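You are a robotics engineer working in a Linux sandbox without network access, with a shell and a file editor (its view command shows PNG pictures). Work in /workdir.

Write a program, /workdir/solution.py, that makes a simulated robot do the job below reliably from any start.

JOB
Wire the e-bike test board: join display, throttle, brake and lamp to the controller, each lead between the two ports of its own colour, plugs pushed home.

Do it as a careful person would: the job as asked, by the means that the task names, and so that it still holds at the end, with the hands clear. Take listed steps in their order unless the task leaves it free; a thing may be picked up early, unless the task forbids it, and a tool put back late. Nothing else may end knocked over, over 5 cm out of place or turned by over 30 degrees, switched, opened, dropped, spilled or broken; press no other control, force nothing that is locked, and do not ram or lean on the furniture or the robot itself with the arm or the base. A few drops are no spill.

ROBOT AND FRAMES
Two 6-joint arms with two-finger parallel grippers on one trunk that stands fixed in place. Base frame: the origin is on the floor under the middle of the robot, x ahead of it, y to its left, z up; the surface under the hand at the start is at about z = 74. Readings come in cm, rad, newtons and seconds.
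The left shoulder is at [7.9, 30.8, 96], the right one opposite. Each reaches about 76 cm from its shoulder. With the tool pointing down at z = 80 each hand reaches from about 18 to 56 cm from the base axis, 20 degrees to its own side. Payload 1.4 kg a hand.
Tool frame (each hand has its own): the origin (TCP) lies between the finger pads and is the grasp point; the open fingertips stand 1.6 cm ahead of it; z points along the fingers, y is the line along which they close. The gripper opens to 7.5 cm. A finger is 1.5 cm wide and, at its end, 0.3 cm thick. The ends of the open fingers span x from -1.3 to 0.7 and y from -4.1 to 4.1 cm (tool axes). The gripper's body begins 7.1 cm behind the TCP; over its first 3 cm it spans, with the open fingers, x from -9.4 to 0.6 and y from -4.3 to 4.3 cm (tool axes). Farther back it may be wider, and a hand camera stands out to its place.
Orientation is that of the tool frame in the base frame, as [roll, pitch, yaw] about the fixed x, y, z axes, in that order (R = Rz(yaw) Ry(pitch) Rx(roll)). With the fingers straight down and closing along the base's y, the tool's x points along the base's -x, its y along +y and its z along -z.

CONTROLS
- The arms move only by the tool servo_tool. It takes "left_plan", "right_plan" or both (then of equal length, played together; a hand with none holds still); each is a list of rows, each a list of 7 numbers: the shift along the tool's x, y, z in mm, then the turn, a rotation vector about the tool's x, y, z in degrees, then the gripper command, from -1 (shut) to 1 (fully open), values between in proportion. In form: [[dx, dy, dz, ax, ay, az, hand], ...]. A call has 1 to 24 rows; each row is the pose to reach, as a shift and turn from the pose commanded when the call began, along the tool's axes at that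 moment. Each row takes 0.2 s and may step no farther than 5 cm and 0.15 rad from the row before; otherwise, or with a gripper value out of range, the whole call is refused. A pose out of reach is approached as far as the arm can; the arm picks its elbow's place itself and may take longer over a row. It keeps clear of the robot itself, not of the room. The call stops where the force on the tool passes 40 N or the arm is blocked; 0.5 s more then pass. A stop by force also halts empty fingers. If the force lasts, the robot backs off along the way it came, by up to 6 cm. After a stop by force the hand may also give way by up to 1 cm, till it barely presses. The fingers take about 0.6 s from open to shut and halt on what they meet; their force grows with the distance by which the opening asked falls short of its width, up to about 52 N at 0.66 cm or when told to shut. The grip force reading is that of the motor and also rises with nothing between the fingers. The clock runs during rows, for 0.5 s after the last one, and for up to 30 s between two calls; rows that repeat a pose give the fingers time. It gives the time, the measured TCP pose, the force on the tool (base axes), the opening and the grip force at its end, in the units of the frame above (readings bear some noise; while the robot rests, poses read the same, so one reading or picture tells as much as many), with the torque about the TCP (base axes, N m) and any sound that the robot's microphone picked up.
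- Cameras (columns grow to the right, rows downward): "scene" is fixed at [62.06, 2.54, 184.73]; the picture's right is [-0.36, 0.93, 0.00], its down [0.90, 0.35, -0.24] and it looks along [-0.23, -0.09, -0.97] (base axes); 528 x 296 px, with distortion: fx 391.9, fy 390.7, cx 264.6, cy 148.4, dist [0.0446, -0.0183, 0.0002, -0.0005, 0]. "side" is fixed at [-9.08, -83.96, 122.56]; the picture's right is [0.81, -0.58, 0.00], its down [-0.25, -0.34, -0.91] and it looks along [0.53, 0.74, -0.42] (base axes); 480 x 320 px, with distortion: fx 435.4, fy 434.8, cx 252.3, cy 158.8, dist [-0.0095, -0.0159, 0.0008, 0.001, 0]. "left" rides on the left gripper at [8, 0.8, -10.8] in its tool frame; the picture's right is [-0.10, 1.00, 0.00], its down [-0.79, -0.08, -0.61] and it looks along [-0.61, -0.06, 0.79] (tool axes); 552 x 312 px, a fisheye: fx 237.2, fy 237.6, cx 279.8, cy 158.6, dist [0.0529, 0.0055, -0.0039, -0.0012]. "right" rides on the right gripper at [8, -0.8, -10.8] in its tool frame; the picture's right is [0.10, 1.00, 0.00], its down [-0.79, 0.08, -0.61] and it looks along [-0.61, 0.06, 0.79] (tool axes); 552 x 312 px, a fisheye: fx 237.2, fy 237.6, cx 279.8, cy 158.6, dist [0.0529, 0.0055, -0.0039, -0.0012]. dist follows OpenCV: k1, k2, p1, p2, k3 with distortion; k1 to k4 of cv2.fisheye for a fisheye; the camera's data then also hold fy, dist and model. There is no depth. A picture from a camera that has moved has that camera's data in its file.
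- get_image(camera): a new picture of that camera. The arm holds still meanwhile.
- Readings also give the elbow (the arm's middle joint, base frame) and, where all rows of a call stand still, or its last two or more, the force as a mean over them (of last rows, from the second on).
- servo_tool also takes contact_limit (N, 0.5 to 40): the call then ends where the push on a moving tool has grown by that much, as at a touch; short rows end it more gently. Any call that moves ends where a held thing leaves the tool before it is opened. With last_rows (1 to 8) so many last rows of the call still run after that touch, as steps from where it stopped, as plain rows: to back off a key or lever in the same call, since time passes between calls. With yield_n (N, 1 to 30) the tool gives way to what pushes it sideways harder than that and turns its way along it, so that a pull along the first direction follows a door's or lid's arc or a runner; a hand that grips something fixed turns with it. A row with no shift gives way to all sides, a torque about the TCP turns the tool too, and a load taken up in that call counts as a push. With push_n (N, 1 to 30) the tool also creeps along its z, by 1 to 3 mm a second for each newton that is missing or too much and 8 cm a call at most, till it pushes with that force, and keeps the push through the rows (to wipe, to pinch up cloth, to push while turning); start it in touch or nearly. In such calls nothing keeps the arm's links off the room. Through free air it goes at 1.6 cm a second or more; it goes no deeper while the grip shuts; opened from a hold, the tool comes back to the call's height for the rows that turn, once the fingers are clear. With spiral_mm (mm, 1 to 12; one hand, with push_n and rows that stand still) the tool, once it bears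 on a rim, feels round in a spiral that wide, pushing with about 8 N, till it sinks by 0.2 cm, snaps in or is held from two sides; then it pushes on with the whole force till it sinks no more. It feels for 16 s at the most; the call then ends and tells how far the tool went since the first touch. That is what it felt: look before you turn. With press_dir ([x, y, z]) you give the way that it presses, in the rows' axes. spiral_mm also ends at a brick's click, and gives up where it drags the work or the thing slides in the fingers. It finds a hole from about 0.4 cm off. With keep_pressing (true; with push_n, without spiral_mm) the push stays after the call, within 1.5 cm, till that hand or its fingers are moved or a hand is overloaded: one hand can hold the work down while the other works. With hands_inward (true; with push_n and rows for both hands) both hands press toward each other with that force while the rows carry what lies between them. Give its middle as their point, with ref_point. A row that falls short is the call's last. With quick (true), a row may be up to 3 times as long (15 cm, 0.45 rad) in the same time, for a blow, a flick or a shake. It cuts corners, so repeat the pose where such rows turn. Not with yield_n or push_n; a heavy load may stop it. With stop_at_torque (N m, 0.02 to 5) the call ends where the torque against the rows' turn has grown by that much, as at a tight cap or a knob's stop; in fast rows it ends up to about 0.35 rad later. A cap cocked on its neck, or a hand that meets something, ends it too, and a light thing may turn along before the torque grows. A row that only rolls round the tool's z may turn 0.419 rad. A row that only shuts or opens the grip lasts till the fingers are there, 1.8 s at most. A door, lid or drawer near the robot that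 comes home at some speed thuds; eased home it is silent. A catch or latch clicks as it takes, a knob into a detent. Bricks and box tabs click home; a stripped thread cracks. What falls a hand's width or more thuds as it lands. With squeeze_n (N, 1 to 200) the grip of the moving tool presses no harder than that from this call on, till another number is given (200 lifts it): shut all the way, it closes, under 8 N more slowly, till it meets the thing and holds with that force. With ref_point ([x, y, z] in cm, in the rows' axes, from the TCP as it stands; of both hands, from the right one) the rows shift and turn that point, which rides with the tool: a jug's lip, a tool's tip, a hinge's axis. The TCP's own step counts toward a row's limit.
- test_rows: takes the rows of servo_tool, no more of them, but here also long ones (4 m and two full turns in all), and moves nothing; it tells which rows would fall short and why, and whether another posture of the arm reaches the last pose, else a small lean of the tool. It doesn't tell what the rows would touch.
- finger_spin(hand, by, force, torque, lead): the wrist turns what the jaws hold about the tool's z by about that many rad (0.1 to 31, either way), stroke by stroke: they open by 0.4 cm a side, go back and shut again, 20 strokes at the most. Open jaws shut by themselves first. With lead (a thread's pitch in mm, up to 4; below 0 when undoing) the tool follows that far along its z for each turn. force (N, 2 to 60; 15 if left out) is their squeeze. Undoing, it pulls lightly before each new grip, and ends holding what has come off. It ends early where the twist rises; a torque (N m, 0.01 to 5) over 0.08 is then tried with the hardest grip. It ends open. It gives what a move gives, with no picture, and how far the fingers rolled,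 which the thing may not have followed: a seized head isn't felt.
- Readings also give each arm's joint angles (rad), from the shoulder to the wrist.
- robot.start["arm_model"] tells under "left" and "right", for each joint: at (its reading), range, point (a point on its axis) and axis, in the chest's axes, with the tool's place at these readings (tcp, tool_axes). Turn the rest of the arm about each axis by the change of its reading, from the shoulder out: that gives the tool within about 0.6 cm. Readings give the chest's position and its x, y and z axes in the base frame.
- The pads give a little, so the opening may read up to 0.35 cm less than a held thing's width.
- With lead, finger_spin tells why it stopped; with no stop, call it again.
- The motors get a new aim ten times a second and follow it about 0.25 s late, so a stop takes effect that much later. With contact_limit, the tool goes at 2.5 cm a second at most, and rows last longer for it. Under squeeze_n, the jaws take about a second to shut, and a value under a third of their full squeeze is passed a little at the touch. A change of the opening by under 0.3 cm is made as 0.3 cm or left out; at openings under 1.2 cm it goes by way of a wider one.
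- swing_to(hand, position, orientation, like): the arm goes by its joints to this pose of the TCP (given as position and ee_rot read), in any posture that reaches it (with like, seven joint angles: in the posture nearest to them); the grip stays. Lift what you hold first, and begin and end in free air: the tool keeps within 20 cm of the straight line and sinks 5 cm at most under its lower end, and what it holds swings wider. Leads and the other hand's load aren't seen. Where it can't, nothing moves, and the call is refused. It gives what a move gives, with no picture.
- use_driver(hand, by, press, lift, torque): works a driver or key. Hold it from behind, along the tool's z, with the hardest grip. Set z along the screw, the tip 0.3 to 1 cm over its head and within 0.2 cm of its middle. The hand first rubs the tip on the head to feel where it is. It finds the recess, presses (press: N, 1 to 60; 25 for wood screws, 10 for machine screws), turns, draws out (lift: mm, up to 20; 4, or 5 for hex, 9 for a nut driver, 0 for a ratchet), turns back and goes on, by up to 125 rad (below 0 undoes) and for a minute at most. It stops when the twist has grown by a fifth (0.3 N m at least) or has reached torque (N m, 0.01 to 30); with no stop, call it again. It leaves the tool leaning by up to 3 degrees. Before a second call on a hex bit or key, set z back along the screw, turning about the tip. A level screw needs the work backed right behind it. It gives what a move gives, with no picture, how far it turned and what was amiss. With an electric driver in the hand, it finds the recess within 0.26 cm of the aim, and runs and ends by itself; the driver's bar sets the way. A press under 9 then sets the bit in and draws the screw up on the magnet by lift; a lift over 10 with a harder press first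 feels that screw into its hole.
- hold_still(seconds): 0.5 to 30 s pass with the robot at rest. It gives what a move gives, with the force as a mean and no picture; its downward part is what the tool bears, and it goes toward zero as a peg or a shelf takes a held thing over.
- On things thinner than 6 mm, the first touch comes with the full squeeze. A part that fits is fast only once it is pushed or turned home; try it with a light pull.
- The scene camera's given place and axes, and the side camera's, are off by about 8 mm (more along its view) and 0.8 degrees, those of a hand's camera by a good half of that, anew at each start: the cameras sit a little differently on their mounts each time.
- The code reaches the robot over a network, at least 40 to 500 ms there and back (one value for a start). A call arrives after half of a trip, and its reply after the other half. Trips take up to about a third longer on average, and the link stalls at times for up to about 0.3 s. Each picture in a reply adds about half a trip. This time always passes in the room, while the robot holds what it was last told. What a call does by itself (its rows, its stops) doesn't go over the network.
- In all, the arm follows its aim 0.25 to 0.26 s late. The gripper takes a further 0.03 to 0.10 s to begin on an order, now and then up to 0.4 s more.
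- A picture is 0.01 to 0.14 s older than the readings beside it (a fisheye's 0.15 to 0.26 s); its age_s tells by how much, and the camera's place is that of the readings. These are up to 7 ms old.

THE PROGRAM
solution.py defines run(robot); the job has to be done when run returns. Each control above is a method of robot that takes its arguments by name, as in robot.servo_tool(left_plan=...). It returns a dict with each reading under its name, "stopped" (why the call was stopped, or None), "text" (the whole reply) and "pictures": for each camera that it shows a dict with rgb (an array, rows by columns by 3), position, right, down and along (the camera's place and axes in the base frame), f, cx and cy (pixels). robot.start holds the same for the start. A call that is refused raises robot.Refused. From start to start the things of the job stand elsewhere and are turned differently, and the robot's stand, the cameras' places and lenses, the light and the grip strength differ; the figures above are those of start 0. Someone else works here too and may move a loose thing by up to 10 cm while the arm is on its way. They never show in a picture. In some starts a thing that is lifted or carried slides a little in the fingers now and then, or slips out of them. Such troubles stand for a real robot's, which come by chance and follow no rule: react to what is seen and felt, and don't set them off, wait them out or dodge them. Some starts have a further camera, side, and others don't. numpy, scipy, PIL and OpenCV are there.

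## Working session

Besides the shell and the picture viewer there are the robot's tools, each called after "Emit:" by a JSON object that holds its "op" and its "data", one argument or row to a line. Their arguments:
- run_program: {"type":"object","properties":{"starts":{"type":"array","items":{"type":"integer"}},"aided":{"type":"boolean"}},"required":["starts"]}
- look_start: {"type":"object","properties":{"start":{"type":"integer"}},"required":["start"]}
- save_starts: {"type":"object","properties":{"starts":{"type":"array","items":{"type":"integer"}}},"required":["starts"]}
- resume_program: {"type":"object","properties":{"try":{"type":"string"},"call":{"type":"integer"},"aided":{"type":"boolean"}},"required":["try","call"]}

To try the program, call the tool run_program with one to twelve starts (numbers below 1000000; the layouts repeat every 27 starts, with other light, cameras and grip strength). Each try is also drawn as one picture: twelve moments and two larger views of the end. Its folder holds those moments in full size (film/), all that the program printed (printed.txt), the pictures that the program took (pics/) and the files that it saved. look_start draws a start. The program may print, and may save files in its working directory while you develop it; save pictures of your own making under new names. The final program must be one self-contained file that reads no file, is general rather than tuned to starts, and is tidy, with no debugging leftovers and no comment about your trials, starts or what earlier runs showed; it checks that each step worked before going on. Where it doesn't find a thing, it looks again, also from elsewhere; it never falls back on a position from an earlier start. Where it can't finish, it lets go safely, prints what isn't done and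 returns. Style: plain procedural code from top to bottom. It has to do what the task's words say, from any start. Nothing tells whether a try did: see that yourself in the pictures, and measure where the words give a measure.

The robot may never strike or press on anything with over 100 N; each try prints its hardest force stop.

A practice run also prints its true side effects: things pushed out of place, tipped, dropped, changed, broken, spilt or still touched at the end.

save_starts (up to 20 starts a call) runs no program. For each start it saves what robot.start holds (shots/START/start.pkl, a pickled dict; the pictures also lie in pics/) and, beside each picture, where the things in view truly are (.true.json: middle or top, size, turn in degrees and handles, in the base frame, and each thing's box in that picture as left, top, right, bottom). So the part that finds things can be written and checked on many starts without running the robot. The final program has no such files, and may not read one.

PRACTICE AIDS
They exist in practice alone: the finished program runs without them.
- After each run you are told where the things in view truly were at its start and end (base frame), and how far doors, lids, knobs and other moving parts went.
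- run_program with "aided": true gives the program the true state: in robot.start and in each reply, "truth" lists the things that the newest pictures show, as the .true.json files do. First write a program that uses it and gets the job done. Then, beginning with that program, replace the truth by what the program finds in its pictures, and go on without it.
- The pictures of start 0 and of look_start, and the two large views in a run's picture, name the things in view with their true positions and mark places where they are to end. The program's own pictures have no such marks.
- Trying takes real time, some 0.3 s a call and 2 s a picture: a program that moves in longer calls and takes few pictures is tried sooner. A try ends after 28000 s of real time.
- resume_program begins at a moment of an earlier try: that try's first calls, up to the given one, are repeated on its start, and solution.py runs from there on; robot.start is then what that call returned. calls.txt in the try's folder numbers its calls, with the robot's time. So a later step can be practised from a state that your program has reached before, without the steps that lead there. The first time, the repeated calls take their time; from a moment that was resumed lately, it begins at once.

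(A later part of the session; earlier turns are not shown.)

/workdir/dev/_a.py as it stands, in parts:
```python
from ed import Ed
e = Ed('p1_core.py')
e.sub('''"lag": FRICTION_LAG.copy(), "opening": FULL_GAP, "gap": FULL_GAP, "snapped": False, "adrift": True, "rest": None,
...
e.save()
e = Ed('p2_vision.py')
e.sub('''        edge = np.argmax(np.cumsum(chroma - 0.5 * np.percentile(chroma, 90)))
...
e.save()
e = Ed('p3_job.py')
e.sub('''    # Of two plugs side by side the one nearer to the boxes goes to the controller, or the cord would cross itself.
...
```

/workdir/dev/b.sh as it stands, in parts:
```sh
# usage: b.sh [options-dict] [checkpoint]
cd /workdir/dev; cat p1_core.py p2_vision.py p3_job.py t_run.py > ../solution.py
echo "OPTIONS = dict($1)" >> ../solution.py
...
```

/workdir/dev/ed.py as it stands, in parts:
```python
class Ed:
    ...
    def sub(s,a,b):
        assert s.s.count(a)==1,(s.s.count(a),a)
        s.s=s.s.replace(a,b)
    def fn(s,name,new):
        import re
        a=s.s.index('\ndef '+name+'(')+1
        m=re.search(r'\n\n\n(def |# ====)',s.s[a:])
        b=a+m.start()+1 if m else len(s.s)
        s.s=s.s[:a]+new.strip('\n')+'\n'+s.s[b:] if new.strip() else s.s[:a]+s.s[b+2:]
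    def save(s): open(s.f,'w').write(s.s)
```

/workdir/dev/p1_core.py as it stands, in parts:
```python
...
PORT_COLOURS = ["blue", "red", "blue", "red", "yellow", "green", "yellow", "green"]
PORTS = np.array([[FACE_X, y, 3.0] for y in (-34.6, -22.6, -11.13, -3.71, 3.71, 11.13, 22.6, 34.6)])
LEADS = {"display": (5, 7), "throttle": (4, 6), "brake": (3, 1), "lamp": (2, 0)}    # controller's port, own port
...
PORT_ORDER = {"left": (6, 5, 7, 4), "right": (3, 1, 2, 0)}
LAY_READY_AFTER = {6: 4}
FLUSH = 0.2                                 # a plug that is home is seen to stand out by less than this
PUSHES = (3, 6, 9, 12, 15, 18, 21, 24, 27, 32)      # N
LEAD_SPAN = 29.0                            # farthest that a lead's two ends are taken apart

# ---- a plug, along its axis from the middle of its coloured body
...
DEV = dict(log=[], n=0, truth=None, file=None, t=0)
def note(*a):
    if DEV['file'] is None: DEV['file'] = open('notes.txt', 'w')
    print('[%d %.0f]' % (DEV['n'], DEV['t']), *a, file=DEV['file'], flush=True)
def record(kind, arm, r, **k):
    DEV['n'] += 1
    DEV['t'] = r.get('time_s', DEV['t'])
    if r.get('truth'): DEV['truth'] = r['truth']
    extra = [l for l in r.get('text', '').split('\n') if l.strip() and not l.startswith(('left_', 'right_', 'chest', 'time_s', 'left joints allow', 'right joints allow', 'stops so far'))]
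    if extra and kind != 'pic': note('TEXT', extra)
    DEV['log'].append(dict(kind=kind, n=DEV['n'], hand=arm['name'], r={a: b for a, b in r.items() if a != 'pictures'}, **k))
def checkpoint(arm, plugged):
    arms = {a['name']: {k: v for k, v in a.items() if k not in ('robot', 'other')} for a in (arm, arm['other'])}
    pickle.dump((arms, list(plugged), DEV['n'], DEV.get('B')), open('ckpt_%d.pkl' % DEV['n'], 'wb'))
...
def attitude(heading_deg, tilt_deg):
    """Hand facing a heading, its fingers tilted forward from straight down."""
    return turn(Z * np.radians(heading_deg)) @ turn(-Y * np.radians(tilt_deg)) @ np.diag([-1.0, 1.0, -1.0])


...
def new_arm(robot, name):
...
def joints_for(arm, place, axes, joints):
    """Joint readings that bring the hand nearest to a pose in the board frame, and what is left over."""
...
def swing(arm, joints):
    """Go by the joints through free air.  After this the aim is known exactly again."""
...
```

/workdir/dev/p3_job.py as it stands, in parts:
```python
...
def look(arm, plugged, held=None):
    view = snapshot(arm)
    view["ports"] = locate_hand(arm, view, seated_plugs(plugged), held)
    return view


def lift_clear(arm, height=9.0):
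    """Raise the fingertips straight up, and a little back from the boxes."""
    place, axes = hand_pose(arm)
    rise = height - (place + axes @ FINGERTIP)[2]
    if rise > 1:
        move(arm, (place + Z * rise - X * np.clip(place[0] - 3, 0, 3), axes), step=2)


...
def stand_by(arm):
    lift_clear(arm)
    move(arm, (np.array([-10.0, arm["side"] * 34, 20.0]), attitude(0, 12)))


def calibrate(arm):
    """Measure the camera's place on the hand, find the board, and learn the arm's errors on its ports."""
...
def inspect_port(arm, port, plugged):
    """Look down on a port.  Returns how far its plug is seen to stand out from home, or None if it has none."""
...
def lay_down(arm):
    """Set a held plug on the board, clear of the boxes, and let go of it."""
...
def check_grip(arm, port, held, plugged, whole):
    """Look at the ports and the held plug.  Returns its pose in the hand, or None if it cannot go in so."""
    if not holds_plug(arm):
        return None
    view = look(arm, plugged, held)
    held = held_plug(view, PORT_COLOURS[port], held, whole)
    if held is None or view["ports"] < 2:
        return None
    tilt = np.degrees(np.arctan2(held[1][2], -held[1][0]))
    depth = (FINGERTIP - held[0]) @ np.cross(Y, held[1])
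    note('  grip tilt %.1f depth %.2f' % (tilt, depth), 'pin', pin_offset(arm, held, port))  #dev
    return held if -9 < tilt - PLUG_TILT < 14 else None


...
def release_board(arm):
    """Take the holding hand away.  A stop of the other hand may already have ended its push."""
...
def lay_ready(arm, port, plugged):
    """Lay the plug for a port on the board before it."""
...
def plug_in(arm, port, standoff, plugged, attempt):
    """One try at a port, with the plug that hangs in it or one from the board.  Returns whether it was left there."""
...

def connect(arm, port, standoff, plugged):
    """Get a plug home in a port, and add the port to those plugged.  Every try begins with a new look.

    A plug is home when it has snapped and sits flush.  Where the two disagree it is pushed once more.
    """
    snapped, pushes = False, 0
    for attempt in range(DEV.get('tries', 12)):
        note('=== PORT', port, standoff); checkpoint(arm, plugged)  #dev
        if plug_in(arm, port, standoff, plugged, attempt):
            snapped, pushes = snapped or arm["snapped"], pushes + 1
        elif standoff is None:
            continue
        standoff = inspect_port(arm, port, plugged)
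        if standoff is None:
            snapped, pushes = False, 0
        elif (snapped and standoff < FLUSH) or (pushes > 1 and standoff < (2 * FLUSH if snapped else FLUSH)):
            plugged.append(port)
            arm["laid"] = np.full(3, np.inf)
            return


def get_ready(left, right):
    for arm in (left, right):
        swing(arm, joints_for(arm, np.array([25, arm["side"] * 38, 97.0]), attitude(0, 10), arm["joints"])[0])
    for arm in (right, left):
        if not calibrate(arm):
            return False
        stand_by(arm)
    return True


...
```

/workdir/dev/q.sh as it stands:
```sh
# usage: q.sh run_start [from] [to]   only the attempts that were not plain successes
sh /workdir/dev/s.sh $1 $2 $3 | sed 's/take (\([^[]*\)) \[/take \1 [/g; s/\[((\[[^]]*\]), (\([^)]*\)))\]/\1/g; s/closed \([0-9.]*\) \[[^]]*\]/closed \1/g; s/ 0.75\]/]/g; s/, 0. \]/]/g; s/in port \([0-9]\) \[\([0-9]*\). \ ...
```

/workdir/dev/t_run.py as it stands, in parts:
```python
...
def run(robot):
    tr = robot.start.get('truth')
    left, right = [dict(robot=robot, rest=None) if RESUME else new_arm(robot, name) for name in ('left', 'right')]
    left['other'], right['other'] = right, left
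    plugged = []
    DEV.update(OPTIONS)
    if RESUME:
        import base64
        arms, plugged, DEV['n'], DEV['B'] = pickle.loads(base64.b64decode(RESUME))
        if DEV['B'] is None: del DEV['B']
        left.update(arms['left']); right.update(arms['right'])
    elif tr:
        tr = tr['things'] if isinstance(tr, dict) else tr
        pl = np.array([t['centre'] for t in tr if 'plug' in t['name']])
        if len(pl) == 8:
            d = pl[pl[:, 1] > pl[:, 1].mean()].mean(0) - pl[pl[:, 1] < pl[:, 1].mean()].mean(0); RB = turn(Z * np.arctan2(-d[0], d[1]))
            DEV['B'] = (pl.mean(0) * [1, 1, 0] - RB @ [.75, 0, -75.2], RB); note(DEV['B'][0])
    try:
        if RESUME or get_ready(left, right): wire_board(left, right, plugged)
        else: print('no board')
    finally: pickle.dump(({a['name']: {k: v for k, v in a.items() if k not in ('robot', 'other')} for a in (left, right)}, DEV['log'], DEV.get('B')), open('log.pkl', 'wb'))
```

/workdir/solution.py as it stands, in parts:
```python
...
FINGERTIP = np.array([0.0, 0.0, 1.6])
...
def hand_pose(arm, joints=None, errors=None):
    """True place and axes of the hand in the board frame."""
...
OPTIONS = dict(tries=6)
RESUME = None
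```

```bash
cd /workdir/dev && cat ed.py && cp p1_core.py p1_core.bak29 && cp p2_vision.py p2_vision.bak29 && cp p3_job.py p3_job.bak29 && python3 - <<'EOF'
from ed import Ed
e = Ed('p3_job.py')
e.fn('connect', '''def connect(arm, port, standoff, plugged):
    """Get a plug home in a port, and add the port to those plugged.  Every try begins with a new look.

    A plug is home when it has snapped and sits flush.  Where only one of the two holds, it is pushed once more.
    """
    snapped, pushes = False, 0
    for attempt in range(TRIES):
        note('=== PORT', port, standoff); checkpoint(arm, plugged)  #dev
        if plug_in(arm, port, standoff, plugged, attempt):
            snapped, pushes = snapped or arm["snapped"], pushes + 1
        elif standoff is None:
            continue
        standoff = inspect_port(arm, port, plugged)
        if standoff is None:
            snapped, pushes = False, 0
        elif (snapped and standoff < FLUSH) or (pushes > 1 and standoff < (2 * FLUSH if snapped else FLUSH)):
            plugged.append(port)
            arm["laid"] = np.full(3, np.inf)
            return
''')
s = open('p3_job.py').read() if False else None
e.save()
s = open('p3_job.py').read()
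i = s.index('def get_ready(left, right):')
s = s[:i] + '''# ======================================================================== the job

def get_ready(left, right):
    """Calibrate both arms on the board, with the other one out of the way.  Returns whether both found it."""
    for arm in (left, right):
        swing(arm, joints_for(arm, np.array([25, arm["side"] * 38, 97.0]), attitude(0, 10), arm["joints"])[0])
    for arm in (right, left):
        if not calibrate(arm):
            return False
        stand_by(arm)
    return True


def see_to_port(arm, port, plugged, checking):
    """Plug a port in; when checking, first look what it has.  Returns whether it needed any work."""
    standoff = inspect_port(arm, port, plugged) if checking else None
    if port in plugged:
        if standoff is not None and standoff < 1.5 * FLUSH:
            return False
        plugged.remove(port)
    connect(arm, port, standoff, plugged)
    if port in LAY_READY_AFTER and not checking:
        lay_ready(arm, LAY_READY_AFTER[port], plugged)
    return True


def wire_board(left, right, plugged):
    """Plug in every lead, then go over all ports again until none needs putting right."""
    for checking in (False, True, True):
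        worked = False
        for arm in (left, right):
            for port in PORT_ORDER[arm["name"]]:
                if port in plugged and not checking: continue  #dev
                try:
                    worked |= see_to_port(arm, port, plugged, checking)
                except (arm["robot"].Refused, cv2.error, ValueError, IndexError) as error:
                    print(f"Broke off at a {PORT_COLOURS[port]} port: {error!r}")
                    worked = True
                    release_board(arm["other"])
                    lay_down(arm)
                if port not in plugged and DEV.get('stop', True): return print('FAILED', port)  #dev
            stand_by(arm)
        if not worked:
            return


def run(robot):
    left, right = new_arm(robot, "left"), new_arm(robot, "right")
    left["other"], right["other"] = right, left
    plugged = []
    if get_ready(left, right):
        wire_board(left, right, plugged)
    else:
        print("The board was not found.")
    for part, ports in LEADS.items():
        missing = [end for end, port in zip(("controller", part), ports) if port not in plugged]
        if missing:
            print(f"Not done: the {part}'s lead is not home at the {' and the '.join(missing)}.")
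    if len(plugged) == len(PORTS):
        print("All four leads are plugged in and home.")
'''
open('p3_job.py', 'w').write(s)
e = Ed('p1_core.py')
e.sub('''PUSHES = (3, 6, 9, 12, 15, 18, 21, 24, 27, 32)      # N
''', '''PUSHES = (3, 6, 9, 12, 15, 18, 21, 24, 27, 32)      # N
TRIES = 10                                  # at one port, before going on to the next
''')
e.save()
t = open('t_run.py').read()
t = t.replace("if RESUME or get_ready(left, right): wire_board(left, right, plugged)", "if RESUME or get_ready(left, right): wire_board(left, right, plugged); print('plugged', plugged)")
t = t.replace("    DEV.update(OPTIONS)\n", "    DEV.update(OPTIONS); globals()['TRIES'] = OPTIONS.get('tries', TRIES)\n")
open('t_run.py', 'w').write(t)
EOF
cat > final.py <<'EOF'
import re, sys
src = ''.join(open('/workdir/dev/' + f).read() for f in ('p1_core.py', 'p2_vision.py', 'p3_job.py'))
src = re.sub(r'#dev\{.*?#dev\}\n', '', src, flags=re.S)
src = ''.join(l for l in src.splitlines(True) if not l.rstrip().endswith('#dev'))
assert 'DEV' not in src and 'note(' not in src and 'record(' not in src
open(sys.argv[1] if len(sys.argv) > 1 else '/workdir/solution.py', 'w').write(src)
compile(src, 'solution.py', 'exec')
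for n, l in enumerate(src.splitlines(), 1):
    if len(l) > 120: print('long', n, len(l))
import ast
tree = ast.parse(src)
names = [n.id for n in ast.walk(tree) if isinstance(n, ast.Name) and isinstance(n.ctx, ast.Load)]
for node in tree.body:
    if isinstance(node, ast.FunctionDef) and node.name not in names and node.name != 'run': print('unused fn', node.name)
    if isinstance(node, ast.Assign):
        for n in ast.walk(node.targets[0]):
            if isinstance(n, ast.Name) and n.id not in names: print('unused const', n.id)
    if isinstance(node, ast.FunctionDef):
        loads = {n.id for n in ast.walk(node) if isinstance(n, ast.Name) and isinstance(n.ctx, ast.Load)}
        for n in ast.walk(node):
            if isinstance(n, ast.Name) and isinstance(n.ctx, ast.Store) and n.id not in loads and n.id != '_': print('unused var', node.name, n.id)
            if isinstance(n, ast.arg) and n.arg not in loads and n.arg != '_': print('unused arg', node.name, n.arg)
print(len(src.splitlines()), 'lines')
EOF
python3 final.py; python3 -m pyflakes ../solution.py 2>&1 | head; tail -75 ../solution.py | head -30
```

```text
class Ed:
    def __init__(s,f): s.f=f; s.s=open(f).read()
    def sub(s,a,b):
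        assert s.s.count(a)==1,(s.s.count(a),a)
        s.s=s.s.replace(a,b)
    def fn(s,name,new):
        import re
        a=s.s.index('\ndef '+name+'(')+1
        m=re.search(r'\n\n\n(def |# ====)',s.s[a:])
        b=a+m.start()+1 if m else len(s.s)
        s.s=s.s[:a]+new.strip('\n')+'\n'+s.s[b:] if new.strip() else s.s[:a]+s.s[b+2:]
    def save(s): open(s.f,'w').write(s.s)
unused var check_grip depth
unused var hold_board place
1392 lines
python3.13: No module named pyflakes
    A plug is home when it has snapped and sits flush.  Where only one of the two holds, it is pushed once more.
    """
    snapped, pushes = False, 0
    for attempt in range(TRIES):
        if plug_in(arm, port, standoff, plugged, attempt):
            snapped, pushes = snapped or arm["snapped"], pushes + 1
        elif standoff is None:
            continue
        standoff = inspect_port(arm, port, plugged)
        if standoff is None:
            snapped, pushes = False, 0
        elif (snapped and standoff < FLUSH) or (pushes > 1 and standoff < (2 * FLUSH if snapped else FLUSH)):
            plugged.append(port)
            arm["laid"] = np.full(3, np.inf)
            return


# ======================================================================== the job

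def get_ready(left, right):
    """Calibrate both arms on the board, with the other one out of the way.  Returns whether both found it."""
    for arm in (left, right):
        swing(arm, joints_for(arm, np.array([25, arm["side"] * 38, 97.0]), attitude(0, 10), arm["joints"])[0])
    for arm in (right, left):
        if not calibrate(arm):
            return False
        stand_by(arm)
    return True
```

```bash
cd /workdir/dev && python3 - <<'EOF'
from ed import Ed
e = Ed('p3_job.py')
e.sub("""    depth = (FINGERTIP - held[0]) @ np.cross(Y, held[1])
""", """    depth = (FINGERTIP - held[0]) @ np.cross(Y, held[1])  #dev
""")
e.sub("""    place, axes = hand_pose(arm)
    note('holder'""", """    place, axes = hand_pose(arm)  #dev
    note('holder'""")
e.save()
EOF
python3 final.py; grep -n -B3 -A3 "geometry$" ../solution.py; grep -n "np.inf" ../solution.py; cp ../solution.py final_v1.py
```

```text
1390 lines
62-RING = np.stack([0 * ANGLES, np.cos(ANGLES), np.sin(ANGLES)], 1)
63-
64-
65:# ======================================================================== geometry
66-
67-def unit(v):
68-    return v / np.linalg.norm(v, axis=-1, keepdims=True)
123:        "snapped": False, "adrift": True, "rest": None, "laid": np.full(3, np.inf),
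1329:            arm["laid"] = np.full(3, np.inf)
```

Emit:
{"op": "run_program", "data": {
  "starts": [28,31,35,36,38,39,42,43,44,46]
}}

```text
start 28: the program ran to its end; ended at 836 s after 431 calls; force stops 0; side effects: none; picture: runs/030_start28/film.png
truly, at the start (base frame, cm): green lead middle [46.9, 30.6, 75.5]; green plug middle [50.2, 41.0, 75.9], turned 0.0 degrees; green plug middle [43.7, 41.1, 75.9], turned 0.0 degrees; yellow lead middle [46.7, 8.2, 75.5]; yellow plug middle [50.0, 18.5, 75.9], turned 0.0 degrees; yellow plug middle [43.5, 18.6, 75.9], turned 0.0 degrees; red lead middle [46.6, -7.8, 75.5]; red plug middle [49.8, -18.2, 75.9], turned 180.0 degrees; red plug middle [43.3, -18.2, 75.9], turned 180.0 degrees; blue lead middle [46.5, -30.3, 75.5]; blue plug middle [49.6, -40.7, 75.9], turned 180.0 degrees; blue plug middle [43.1, -40.7, 75.9], turned 180.0 degrees; e-bike test board middle [45.9, 0.2, 81.9], turned -90.0 degrees; derailleur leaflet middle [73.9, -23.0, 87.3], turned -90.0 degrees
truly, at the end (base frame, cm): green lead middle [46.6, 23.1, 77.4]; green plug middle [52.8, 11.3, 78.2], turned -91.0 degrees; green plug middle [53.0, 34.6, 78.2], turned -89.0 degrees; yellow lead middle [43.5, 13.2, 76.4]; yellow plug middle [52.7, 3.9, 78.2], turned -92.0 degrees; yellow plug middle [52.9, 22.6, 78.1], turned -89.0 degrees; red lead middle [44.8, -11.7, 77.6]; red plug middle [52.7, -3.6, 78.2], turned -89.0 degrees; red plug middle [52.5, -22.4, 78.2], turned 89.0 degrees; blue lead middle [46.3, -22.5, 77.2]; blue plug middle [52.6, -11.0, 78.2], turned -90.0 degrees; blue plug middle [52.4, -34.4, 78.2], turned -92.0 degrees; carton leaflet middle [73.9, 23.0, 87.3], turned -90.0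 degrees; derailleur leaflet middle [73.9, -23.0, 87.3], turned -90.0 degrees; e-bike test board middle [45.8, 0.2, 81.9], turned -90.0 degrees
All four leads are plugged in and home.

start 31: the program ran to its end; ended at 758 s after 471 calls; force stops 0; side effects: none; picture: runs/030_start31/film.png
truly, at the start (base frame, cm): green lead middle [48.2, 29.9, 75.5]; green plug middle [51.4, 40.4, 75.9], turned 0.0 degrees; green plug middle [44.9, 40.3, 75.9], turned 0.0 degrees; yellow lead middle [48.2, 7.5, 75.5]; yellow plug middle [51.4, 17.9, 75.9], turned 0.0 degrees; yellow plug middle [44.9, 17.8, 75.9], turned 0.0 degrees; red lead middle [48.2, -8.5, 75.5]; red plug middle [51.5, -18.9, 75.9], turned -180.0 degrees; red plug middle [45.0, -18.9, 75.9], turned -180.0 degrees; blue lead middle [48.3, -31.0, 75.5]; blue plug middle [51.5, -41.4, 75.9], turned -180.0 degrees; blue plug middle [45.0, -41.4, 75.9], turned -180.0 degrees
truly, at the end (base frame, cm): green lead middle [48.0, 22.4, 77.4]; green plug middle [54.2, 10.6, 78.2], turned -91.0 degrees; green plug middle [54.2, 33.9, 78.2], turned -89.0 degrees; yellow lead middle [44.9, 12.6, 76.4]; yellow plug middle [54.3, 3.2, 78.2], turned -91.0 degrees; yellow plug middle [54.2, 21.9, 78.1], turned -89.0 degrees; red lead middle [46.3, -12.3, 77.5]; red plug middle [54.3, -4.3, 78.2], turned -89.0 degrees; red plug middle [54.3, -23.0, 78.2], turned 89.0 degrees; blue lead middle [48.0, -23.2, 77.2]; blue plug middle [54.3, -11.6, 78.2], turned -90.0 degrees; blue plug middle [54.3, -35.1, 78.2], turned -88.0 degrees; e-bike test board middle [47.4, -0.5, 81.9], turned -90.0 degrees; carton leaflet middle [78.9, 23.0, 87.3], turned -90.0 degrees; derailleur leaflet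 middle [78.9, -23.0, 87.3], turned -90.0 degrees
All four leads are plugged in and home.

start 35: the program ran to its end; ended at 772 s after 437 calls; force stops 1, the hardest at 40 N; side effects: none; picture: runs/030_start35/film.png
truly, at the start (base frame, cm): green lead middle [43.0, 21.2, 75.5]; green plug middle [46.1, 31.7, 75.9], turned 1.0 degrees; green plug middle [39.6, 31.6, 75.9], turned 1.0 degrees; yellow lead middle [43.2, -1.3, 75.5]; yellow plug middle [46.4, 9.2, 75.9], turned 1.0 degrees; yellow plug middle [39.9, 9.1, 75.9], turned 1.0 degrees; red lead middle [43.5, -17.3, 75.5]; red plug middle [46.8, -27.6, 75.9], turned -179.0 degrees; red plug middle [40.3, -27.7, 75.9], turned -179.0 degrees; blue lead middle [43.7, -39.7, 75.5]; blue plug middle [47.1, -50.1, 75.9], turned -179.0 degrees; blue plug middle [40.6, -50.2, 75.9], turned -179.0 degrees; e-bike test board middle [42.6, -9.3, 81.9], turned -89.0 degrees; derailleur leaflet middle [73.9, -33.0, 87.3], turned -90.0 degrees
truly, at the end (base frame, cm): green lead middle [42.8, 13.6, 77.4]; green plug middle [49.3, 2.0, 78.2], turned -90.0 degrees; green plug middle [49.0, 25.3, 78.2], turned -88.0 degrees; yellow lead middle [40.0, 3.7, 76.4]; yellow plug middle [49.4, -5.4, 78.2], turned -90.0 degrees; yellow plug middle [49.1, 13.3, 78.1], turned -87.0 degrees; red lead middle [41.8, -21.1, 77.5]; red plug middle [49.4, -12.9, 78.2], turned -89.0 degrees; red plug middle [49.7, -31.7, 78.2], turned 90.0 degrees; blue lead middle [43.4, -32.0, 77.2]; blue plug middle [49.5, -20.3, 78.2], turned -89.0 degrees; blue plug middle [49.8, -43.8, 78.2], turned -88.0 degrees; e-bike test board middle [42.5, -9.3, 81.9], turned -89.0 degrees; derailleur leaflet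 middle [73.9, -33.0, 87.3], turned -90.0 degrees; carton leaflet middle [73.9, 13.0, 87.3], turned -90.0 degrees
All four leads are plugged in and home.

start 36: the program ran to its end; ended at 703 s after 478 calls; force stops 2, the hardest at 40 N; side effects: none; picture: runs/030_start36/film.png
truly, at the start (base frame, cm): green lead middle [45.1, 36.1, 75.5]; green plug middle [48.5, 46.5, 75.9], turned -1.0 degrees; green plug middle [42.0, 46.6, 75.9], turned -1.0 degrees; yellow lead middle [44.7, 13.7, 75.5]; yellow plug middle [48.1, 24.0, 75.9], turned -1.0 degrees; yellow plug middle [41.6, 24.1, 75.9], turned -1.0 degrees; red lead middle [44.4, -2.3, 75.5]; red plug middle [47.5, -12.8, 75.9], turned 179.0 degrees; red plug middle [41.0, -12.6, 75.9], turned 179.0 degrees; blue lead middle [44.0, -24.8, 75.5]; blue plug middle [47.1, -35.3, 75.9], turned 179.0 degrees; blue plug middle [40.6, -35.1, 75.9], turned 179.0 degrees; e-bike test board middle [43.8, 5.7, 81.9], turned -91.0 degrees; carton leaflet middle [73.9, 28.0, 87.3], turned -90.0 degrees
truly, at the end (base frame, cm): green lead middle [44.7, 28.6, 77.4]; green plug middle [50.8, 16.7, 78.2], turned -92.0 degrees; green plug middle [51.2, 40.0, 78.2], turned -90.0 degrees; yellow lead middle [41.5, 18.8, 76.4]; yellow plug middle [50.7, 9.3, 78.2], turned -91.0 degrees; yellow plug middle [51.0, 28.0, 78.1], turned -90.0 degrees; red lead middle [41.6, -6.9, 77.0]; red plug middle [50.5, 1.8, 78.2], turned -90.0 degrees; red plug middle [50.2, -16.9, 78.2], turned -92.0 degrees; blue lead middle [43.9, -17.3, 77.3]; blue plug middle [50.4, -5.6, 78.2], turned -90.0 degrees; blue plug middle [50.0, -28.9, 78.2], turned -90.0 degrees; e-bike test board middle [43.7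, 5.7, 81.9], turned -91.0 degrees; carton leaflet middle [73.9, 28.0, 87.3], turned -90.0 degrees; derailleur leaflet middle [73.9, -18.0, 87.3], turned -90.0 degrees
All four leads are plugged in and home.

start 38: the program ran to its end; ended at 642 s after 441 calls; force stops 0; side effects: none; picture: runs/030_start38/film.png
truly, at the start (base frame, cm): green lead middle [40.8, 25.4, 75.5]; green plug middle [44.0, 35.9, 75.9], turned 0.0 degrees; green plug middle [37.5, 35.9, 75.9], turned 0.0 degrees; yellow lead middle [40.7, 3.0, 75.5]; yellow plug middle [44.0, 13.4, 75.9], turned 0.0 degrees; yellow plug middle [37.5, 13.4, 75.9], turned 0.0 degrees; red lead middle [40.8, -13.0, 75.5]; red plug middle [44.0, -23.4, 75.9], turned 180.0 degrees; red plug middle [37.5, -23.4, 75.9], turned -180.0 degrees; blue lead middle [40.8, -35.5, 75.5]; blue plug middle [44.0, -45.9, 75.9], turned 180.0 degrees; blue plug middle [37.5, -45.9, 75.9], turned -180.0 degrees; e-bike test board middle [40.0, -5.0, 81.9], turned -90.0 degrees; derailleur leaflet middle [68.9, -28.0, 87.3], turned -90.0 degrees
truly, at the end (base frame, cm): green lead middle [40.6, 17.9, 77.4]; green plug middle [46.8, 6.1, 78.2], turned -91.0 degrees; green plug middle [46.8, 29.5, 78.2], turned -89.0 degrees; yellow lead middle [37.5, 8.1, 76.5]; yellow plug middle [46.8, -1.3, 78.2], turned -91.0 degrees; yellow plug middle [46.8, 17.4, 78.1], turned -89.0 degrees; red lead middle [38.7, -16.9, 77.5]; red plug middle [46.8, -8.7, 78.2], turned -89.0 degrees; red plug middle [46.8, -27.5, 78.2], turned 90.0 degrees; blue lead middle [40.5, -27.8, 77.2]; blue plug middle [46.8, -16.1, 78.2], turned -90.0 degrees; blue plug middle [46.8, -39.6, 78.2], turned -90.0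 degrees; derailleur leaflet middle [68.9, -28.0, 87.3], turned -90.0 degrees; e-bike test board middle [40.0, -5.0, 81.9], turned -90.0 degrees; carton leaflet middle [68.9, 18.0, 87.3], turned -90.0 degrees
All four leads are plugged in and home.

start 39: the program ran to its end; ended at 686 s after 472 calls; force stops 0; side effects: none; picture: runs/030_start39/film.png
truly, at the start (base frame, cm): green lead middle [40.0, 30.2, 75.5]; green plug middle [43.4, 40.6, 75.9], turned -1.0 degrees; green plug middle [36.9, 40.6, 75.9], turned -1.0 degrees; yellow lead middle [39.7, 7.7, 75.5]; yellow plug middle [43.1, 18.1, 75.9], turned -1.0 degrees; yellow plug middle [36.6, 18.2, 75.9], turned -1.0 degrees; red lead middle [39.5, -8.3, 75.5]; red plug middle [42.7, -18.7, 75.9], turned 179.0 degrees; red plug middle [36.2, -18.6, 75.9], turned 179.0 degrees; blue lead middle [39.3, -30.7, 75.5]; blue plug middle [42.4, -41.2, 75.9], turned 179.0 degrees; blue plug middle [35.9, -41.1, 75.9], turned 179.0 degrees; e-bike test board middle [38.9, -0.2, 81.9], turned -91.0 degrees; carton leaflet middle [68.9, 23.0, 87.3], turned -90.0 degrees; derailleur leaflet middle [68.9, -23.0, 87.3], turned -90.0 degrees
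truly, at the end (base frame, cm): green lead middle [39.8, 22.6, 77.3]; green plug middle [45.8, 10.8, 78.2], turned -92.0 degrees; green plug middle [46.1, 34.1, 78.2], turned -89.0 degrees; yellow lead middle [36.5, 12.8, 76.5]; yellow plug middle [45.7, 3.4, 78.2], turned -92.0 degrees; yellow plug middle [45.9, 22.1, 78.1], turned -90.0 degrees; red lead middle [37.4, -12.2, 77.6]; red plug middle [45.6, -4.1, 78.2], turned -90.0 degrees; red plug middle [45.4, -22.8, 78.2], turned 89.0 degrees; blue lead middle [39.1, -23.0, 77.2]; blue plug middle [45.5, -11.5, 78.2], turned -90.0 degrees; blue plug middle [45.2, -34.9, 78.2], turned -92.0 degrees; e-bike test board middle [38.8, -0.3, 81.9], turned -91.0 degrees; carton leaflet middle [68.9, 23.0, 87.3], turned -90.0 degrees; derailleur leaflet middle [68.9, -23.0, 87.3], turned -90.0 degrees
All four leads are plugged in and home.

start 42: the program ran to its end; ended at 655 s after 449 calls; force stops 0; side effects: none; picture: runs/030_start42/film.png
truly, at the start (base frame, cm): green lead middle [40.3, 21.0, 75.5]; green plug middle [43.7, 31.4, 75.9], turned -1.0 degrees; green plug middle [37.2, 31.5, 75.9], turned -1.0 degrees; yellow lead middle [40.1, -1.4, 75.5]; yellow plug middle [43.4, 8.9, 75.9], turned -1.0 degrees; yellow plug middle [36.9, 9.0, 75.9], turned -1.0 degrees; red lead middle [39.9, -17.4, 75.5]; red plug middle [43.1, -27.8, 75.9], turned 179.0 degrees; red plug middle [36.6, -27.8, 75.9], turned 179.0 degrees; blue lead middle [39.7, -39.9, 75.5]; blue plug middle [42.9, -50.3, 75.9], turned 179.0 degrees; blue plug middle [36.4, -50.3, 75.9], turned 179.0 degrees; e-bike test board middle [39.3, -9.4, 81.9], turned -91.0 degrees; derailleur leaflet middle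 [68.9, -33.0, 87.3], turned -90.0 degrees
truly, at the end (base frame, cm): green lead middle [40.0, 13.4, 77.4]; green plug middle [46.2, 1.6, 78.2], turned -91.0 degrees; green plug middle [46.4, 25.0, 78.2], turned -90.0 degrees; yellow lead middle [36.9, 3.6, 76.4]; yellow plug middle [46.1, -5.8, 78.2], turned -91.0 degrees; yellow plug middle [46.3, 12.9, 78.1], turned -88.0 degrees; red lead middle [37.9, -21.2, 77.5]; red plug middle [46.1, -13.2, 78.2], turned -90.0 degrees; red plug middle [45.9, -32.0, 78.2], turned 88.0 degrees; blue lead middle [39.6, -32.0, 77.2]; blue plug middle [46.0, -20.6, 78.2], turned -90.0 degrees; blue plug middle [45.7, -44.0, 78.2], turned -91.0 degrees; e-bike test board middle [39.2, -9.4, 81.9], turned -91.0 degrees; derailleur leaflet middle [68.9, -33.0, 87.3], turned -90.0 degrees; carton leaflet middle [68.9, 13.0, 87.3], turned -90.0 degrees
All four leads are plugged in and home.

start 43: the program ran to its end; ended at 821 s after 428 calls; force stops 1, the hardest at 40 N; side effects: none; picture: runs/030_start43/film.png
truly, at the start (base frame, cm): green lead middle [42.1, 30.6, 75.5]; green plug middle [45.2, 41.1, 75.9], turned 1.0 degrees; green plug middle [38.6, 41.0, 75.9], turned 1.0 degrees; yellow lead middle [42.3, 8.2, 75.5]; yellow plug middle [45.5, 18.6, 75.9], turned 1.0 degrees; yellow plug middle [39.0, 18.5, 75.9], turned 1.0 degrees; red lead middle [42.6, -7.8, 75.5]; red plug middle [46.0, -18.1, 75.9], turned -179.0 degrees; red plug middle [39.5, -18.2, 75.9], turned -179.0 degrees; blue lead middle [42.9, -30.3, 75.5]; blue plug middle [46.3, -40.6, 75.9], turned -179.0 degrees; blue plug middle [39.8, -40.7, 75.9], turned -179.0 degrees; e-bike test board middle [41.7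, 0.2, 81.9], turned -89.0 degrees
truly, at the end (base frame, cm): green lead middle [41.9, 23.0, 77.5]; green plug middle [48.4, 11.4, 78.2], turned -90.0 degrees; green plug middle [48.0, 34.7, 78.2], turned -88.0 degrees; yellow lead middle [39.0, 13.2, 76.4]; yellow plug middle [48.5, 4.0, 78.2], turned -90.0 degrees; yellow plug middle [48.2, 22.7, 78.1], turned -87.0 degrees; red lead middle [40.2, -11.8, 77.5]; red plug middle [48.6, -3.5, 78.2], turned -89.0 degrees; red plug middle [48.8, -22.2, 78.2], turned 90.0 degrees; blue lead middle [42.6, -22.6, 77.3]; blue plug middle [48.7, -10.9, 78.2], turned -88.0 degrees; blue plug middle [49.0, -34.3, 78.2], turned -89.0 degrees; e-bike test board middle [41.6, 0.2, 81.9], turned -89.0 degrees; derailleur leaflet middle [73.9, -23.0, 87.3], turned -90.0 degrees; carton leaflet middle [73.9, 23.0, 87.3], turned -90.0 degrees
All four leads are plugged in and home.

start 44: the program ran to its end; ended at 698 s after 446 calls; force stops 1, the hardest at 40 N; side effects: none; picture: runs/030_start44/film.png
truly, at the start (base frame, cm): green lead middle [38.9, 36.0, 75.5]; green plug middle [41.9, 46.5, 75.9], turned 1.0 degrees; green plug middle [35.4, 46.4, 75.9], turned 1.0 degrees; yellow lead middle [39.3, 13.6, 75.5]; yellow plug middle [42.4, 24.0, 75.9], turned 1.0 degrees; yellow plug middle [35.9, 23.9, 75.9], turned 1.0 degrees; red lead middle [39.7, -2.4, 75.5]; red plug middle [43.1, -12.7, 75.9], turned -179.0 degrees; red plug middle [36.6, -12.9, 75.9], turned -179.0 degrees; blue lead middle [40.2, -24.9, 75.5]; blue plug middle [43.6, -35.2, 75.9], turned -179.0 degrees; blue plug middle [37.1, -35.4, 75.9], turned -179.0 degrees; e-bike test board middle [38.8, 5.6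, 81.9], turned -89.0 degrees; carton leaflet middle [68.9, 28.0, 87.3], turned -90.0 degrees
truly, at the end (base frame, cm): green lead middle [38.9, 28.5, 77.4]; green plug middle [45.4, 16.8, 78.2], turned -90.0 degrees; green plug middle [44.9, 40.1, 78.2], turned -87.0 degrees; yellow lead middle [36.0, 18.6, 76.4]; yellow plug middle [45.5, 9.4, 78.2], turned -90.0 degrees; yellow plug middle [45.1, 28.1, 78.1], turned -88.0 degrees; red lead middle [37.6, -7.0, 77.6]; red plug middle [45.7, 1.9, 78.2], turned -88.0 degrees; red plug middle [46.0, -16.8, 78.2], turned -90.0 degrees; blue lead middle [39.8, -17.3, 77.3]; blue plug middle [45.8, -5.4, 78.2], turned -88.0 degrees; blue plug middle [46.3, -28.8, 78.2], turned -89.0 degrees; e-bike test board middle [38.7, 5.5, 81.9], turned -89.0 degrees; derailleur leaflet middle [68.9, -18.0, 87.3], turned -90.0 degrees; carton leaflet middle [68.9, 28.0, 87.3], turned -90.0 degrees
All four leads are plugged in and home.

start 46: the program ran to its end; ended at 812 s after 442 calls; force stops 1, the hardest at 40 N; side effects: none; picture: runs/030_start46/film.png
truly, at the start (base frame, cm): green lead middle [46.2, 25.5, 75.5]; green plug middle [49.5, 36.0, 75.9], turned 0.0 degrees; green plug middle [43.0, 36.0, 75.9], turned 0.0 degrees; yellow lead middle [46.2, 3.1, 75.5]; yellow plug middle [49.5, 13.5, 75.9], turned 0.0 degrees; yellow plug middle [43.0, 13.5, 75.9], turned 0.0 degrees; red lead middle [46.2, -12.9, 75.5]; red plug middle [49.4, -23.3, 75.9], turned 180.0 degrees; red plug middle [42.9, -23.3, 75.9], turned 180.0 degrees; blue lead middle [46.2, -35.4, 75.5]; blue plug middle [49.4, -45.8, 75.9], turned 180.0 degrees; blue plug middle [42.9, -45.8, 75.9], turned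 180.0 degrees; e-bike test board middle [45.4, -4.9, 81.9], turned -90.0 degrees
truly, at the end (base frame, cm): green lead middle [46.0, 18.0, 77.4]; green plug middle [52.3, 6.2, 78.2], turned -91.0 degrees; green plug middle [52.3, 29.5, 78.2], turned -89.0 degrees; yellow lead middle [43.0, 8.1, 76.4]; yellow plug middle [52.3, -1.2, 78.2], turned -91.0 degrees; yellow plug middle [52.2, 17.5, 78.1], turned -87.0 degrees; red lead middle [44.0, -16.8, 77.6]; red plug middle [52.3, -8.6, 78.2], turned -89.0 degrees; red plug middle [52.2, -27.4, 78.2], turned 89.0 degrees; blue lead middle [46.0, -27.6, 77.2]; blue plug middle [52.2, -16.0, 78.2], turned -90.0 degrees; blue plug middle [52.2, -39.5, 78.2], turned -90.0 degrees; derailleur leaflet middle [73.9, -28.0, 87.3], turned -90.0 degrees; carton leaflet middle [73.9, 18.0, 87.3], turned -90.0 degrees; e-bike test board middle [45.4, -4.9, 81.9], turned -90.0 degrees
All four leads are plugged in and home.
```

```bash
cd /workdir && ls runs/030_start28 && cat > dev/ver.py <<'EOF'
import numpy as np
E = {
28: ([45.8,0.2], [(52.4,-34.4),(52.5,-22.4),(52.6,-11.0),(52.7,-3.6),(52.7,3.9),(52.8,11.3),(52.9,22.6),(53.0,34.6)]),
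31: ([47.4,-0.5], [(54.3,-35.1),(54.3,-23.0),(54.3,-11.6),(54.3,-4.3),(54.3,3.2),(54.2,10.6),(54.2,21.9),(54.2,33.9)]),
35: ([42.5,-9.3], [(49.8,-43.8),(49.7,-31.7),(49.5,-20.3),(49.4,-12.9),(49.4,-5.4),(49.3,2.0),(49.1,13.3),(49.0,25.3)]),
36: ([43.7,5.7], [(50.0,-28.9),(50.2,-16.9),(50.4,-5.6),(50.5,1.8),(50.7,9.3),(50.8,16.7),(51.0,28.0),(51.2,40.0)]),
38: ([40.0,-5.0], [(46.8,-39.6),(46.8,-27.5),(46.8,-16.1),(46.8,-8.7),(46.8,-1.3),(46.8,6.1),(46.8,17.4),(46.8,29.5)]),
39: ([38.8,-0.3], [(45.2,-34.9),(45.4,-22.8),(45.5,-11.5),(45.6,-4.1),(45.7,3.4),(45.8,10.8),(45.9,22.1),(46.1,34.1)]),
42: ([39.2,-9.4], [(45.7,-44.0),(45.9,-32.0),(46.0,-20.6),(46.1,-13.2),(46.1,-5.8),(46.2,1.6),(46.3,12.9),(46.4,25.0)]),
43: ([41.6,0.2], [(49.0,-34.3),(48.8,-22.2),(48.7,-10.9),(48.6,-3.5),(48.5,4.0),(48.4,11.4),(48.2,22.7),(48.0,34.7)]),
44: ([38.7,5.5], [(46.3,-28.8),(46.0,-16.8),(45.8,-5.4),(45.7,1.9),(45.5,9.4),(45.4,16.8),(45.1,28.1),(44.9,40.1)]),
46: ([45.4,-4.9], [(52.2,-39.5),(52.2,-27.4),(52.2,-16.0),(52.3,-8.6),(52.3,-1.2),(52.3,6.2),(52.2,17.5),(52.3,29.5)]),
}
np.set_printoptions(precision=2, suppress=True, linewidth=200)
for s,(b,p) in E.items():
    p=np.array(p)-b; k=np.polyfit(p[:,1],p[:,0],1)[0]; a=np.arctan(k)
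    x=p[:,0]*np.cos(a)-p[:,1]*np.sin(a); y=p[:,0]*np.sin(a)+p[:,1]*np.cos(a)
    print(s,'x',x,'dy',y-[-34.6,-22.6,-11.13,-3.71,3.71,11.13,22.6,34.6])
EOF
python3 dev/ver.py; for s in 28 31 35 36 38 39 42 43 44 46; do echo "$s: $(grep -ci snap runs/030_start$s/calls.txt)"; done; head -5 runs/030_start36/calls.txt | cut -c1-300; grep -i -n "stop\|thud\|block" runs/030_start*/calls.txt | cut -c1-220 | head -40
```

```text
calls.txt
film
film.png
pics
printed.txt
solution.py
28 x [6.9  6.9  6.9  6.93 6.87 6.9  6.9  6.9 ] dy [ 0.06  0.06 -0.01 -0.03  0.05  0.03 -0.14 -0.14]
31 x [6.84 6.86 6.88 6.89 6.91 6.82 6.84 6.86] dy [-0.01  0.09  0.02 -0.1  -0.02 -0.04 -0.21 -0.21]
35 x [6.89 6.94 6.87 6.86 6.95 6.93 6.87 6.91] dy [ 0.02  0.12  0.05  0.03  0.11  0.09 -0.08 -0.08]
36 x [6.91 6.9  6.9  6.87 6.94 6.9  6.91 6.89] dy [ 0.12  0.12 -0.05 -0.07  0.01 -0.01 -0.17 -0.17]
38 x [6.8 6.8 6.8 6.8 6.8 6.8 6.8 6.8] dy [ 0.    0.1   0.03  0.01 -0.01 -0.03 -0.2  -0.1 ]
39 x [6.83 6.88 6.84 6.85 6.85 6.86 6.82 6.87] dy [ 0.08  0.18  0.01 -0.    0.08  0.06 -0.11 -0.11]
42 x [6.83 6.92 6.91 6.94 6.86 6.89 6.88 6.87] dy [ 0.06  0.07 -0.   -0.02 -0.04 -0.06 -0.23 -0.13]
43 x [6.91 6.88 6.94 6.95 6.95 6.96 6.92 6.89] dy [-0.    0.1  -0.07 -0.09 -0.01 -0.03 -0.2  -0.19]
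44 x [6.91 6.85 6.88 6.93 6.88 6.93 6.85 6.9 ] dy [ 0.15  0.16  0.09 -0.03  0.05  0.03 -0.13 -0.13]
46 x [6.84 6.83 6.81 6.9  6.9  6.89 6.77 6.86] dy [ 0.01  0.11  0.04  0.02 -0.   -0.02 -0.19 -0.19]
28: 0
31: 0
35: 0
36: 0
38: 0
39: 0
42: 0
43: 0
44: 0
46: 0
1 1.2 s swing_to
2 2.3 s swing_to
3 4.9 s servo_tool
4 5.0 s get_image
5 7.3 s servo_tool
```

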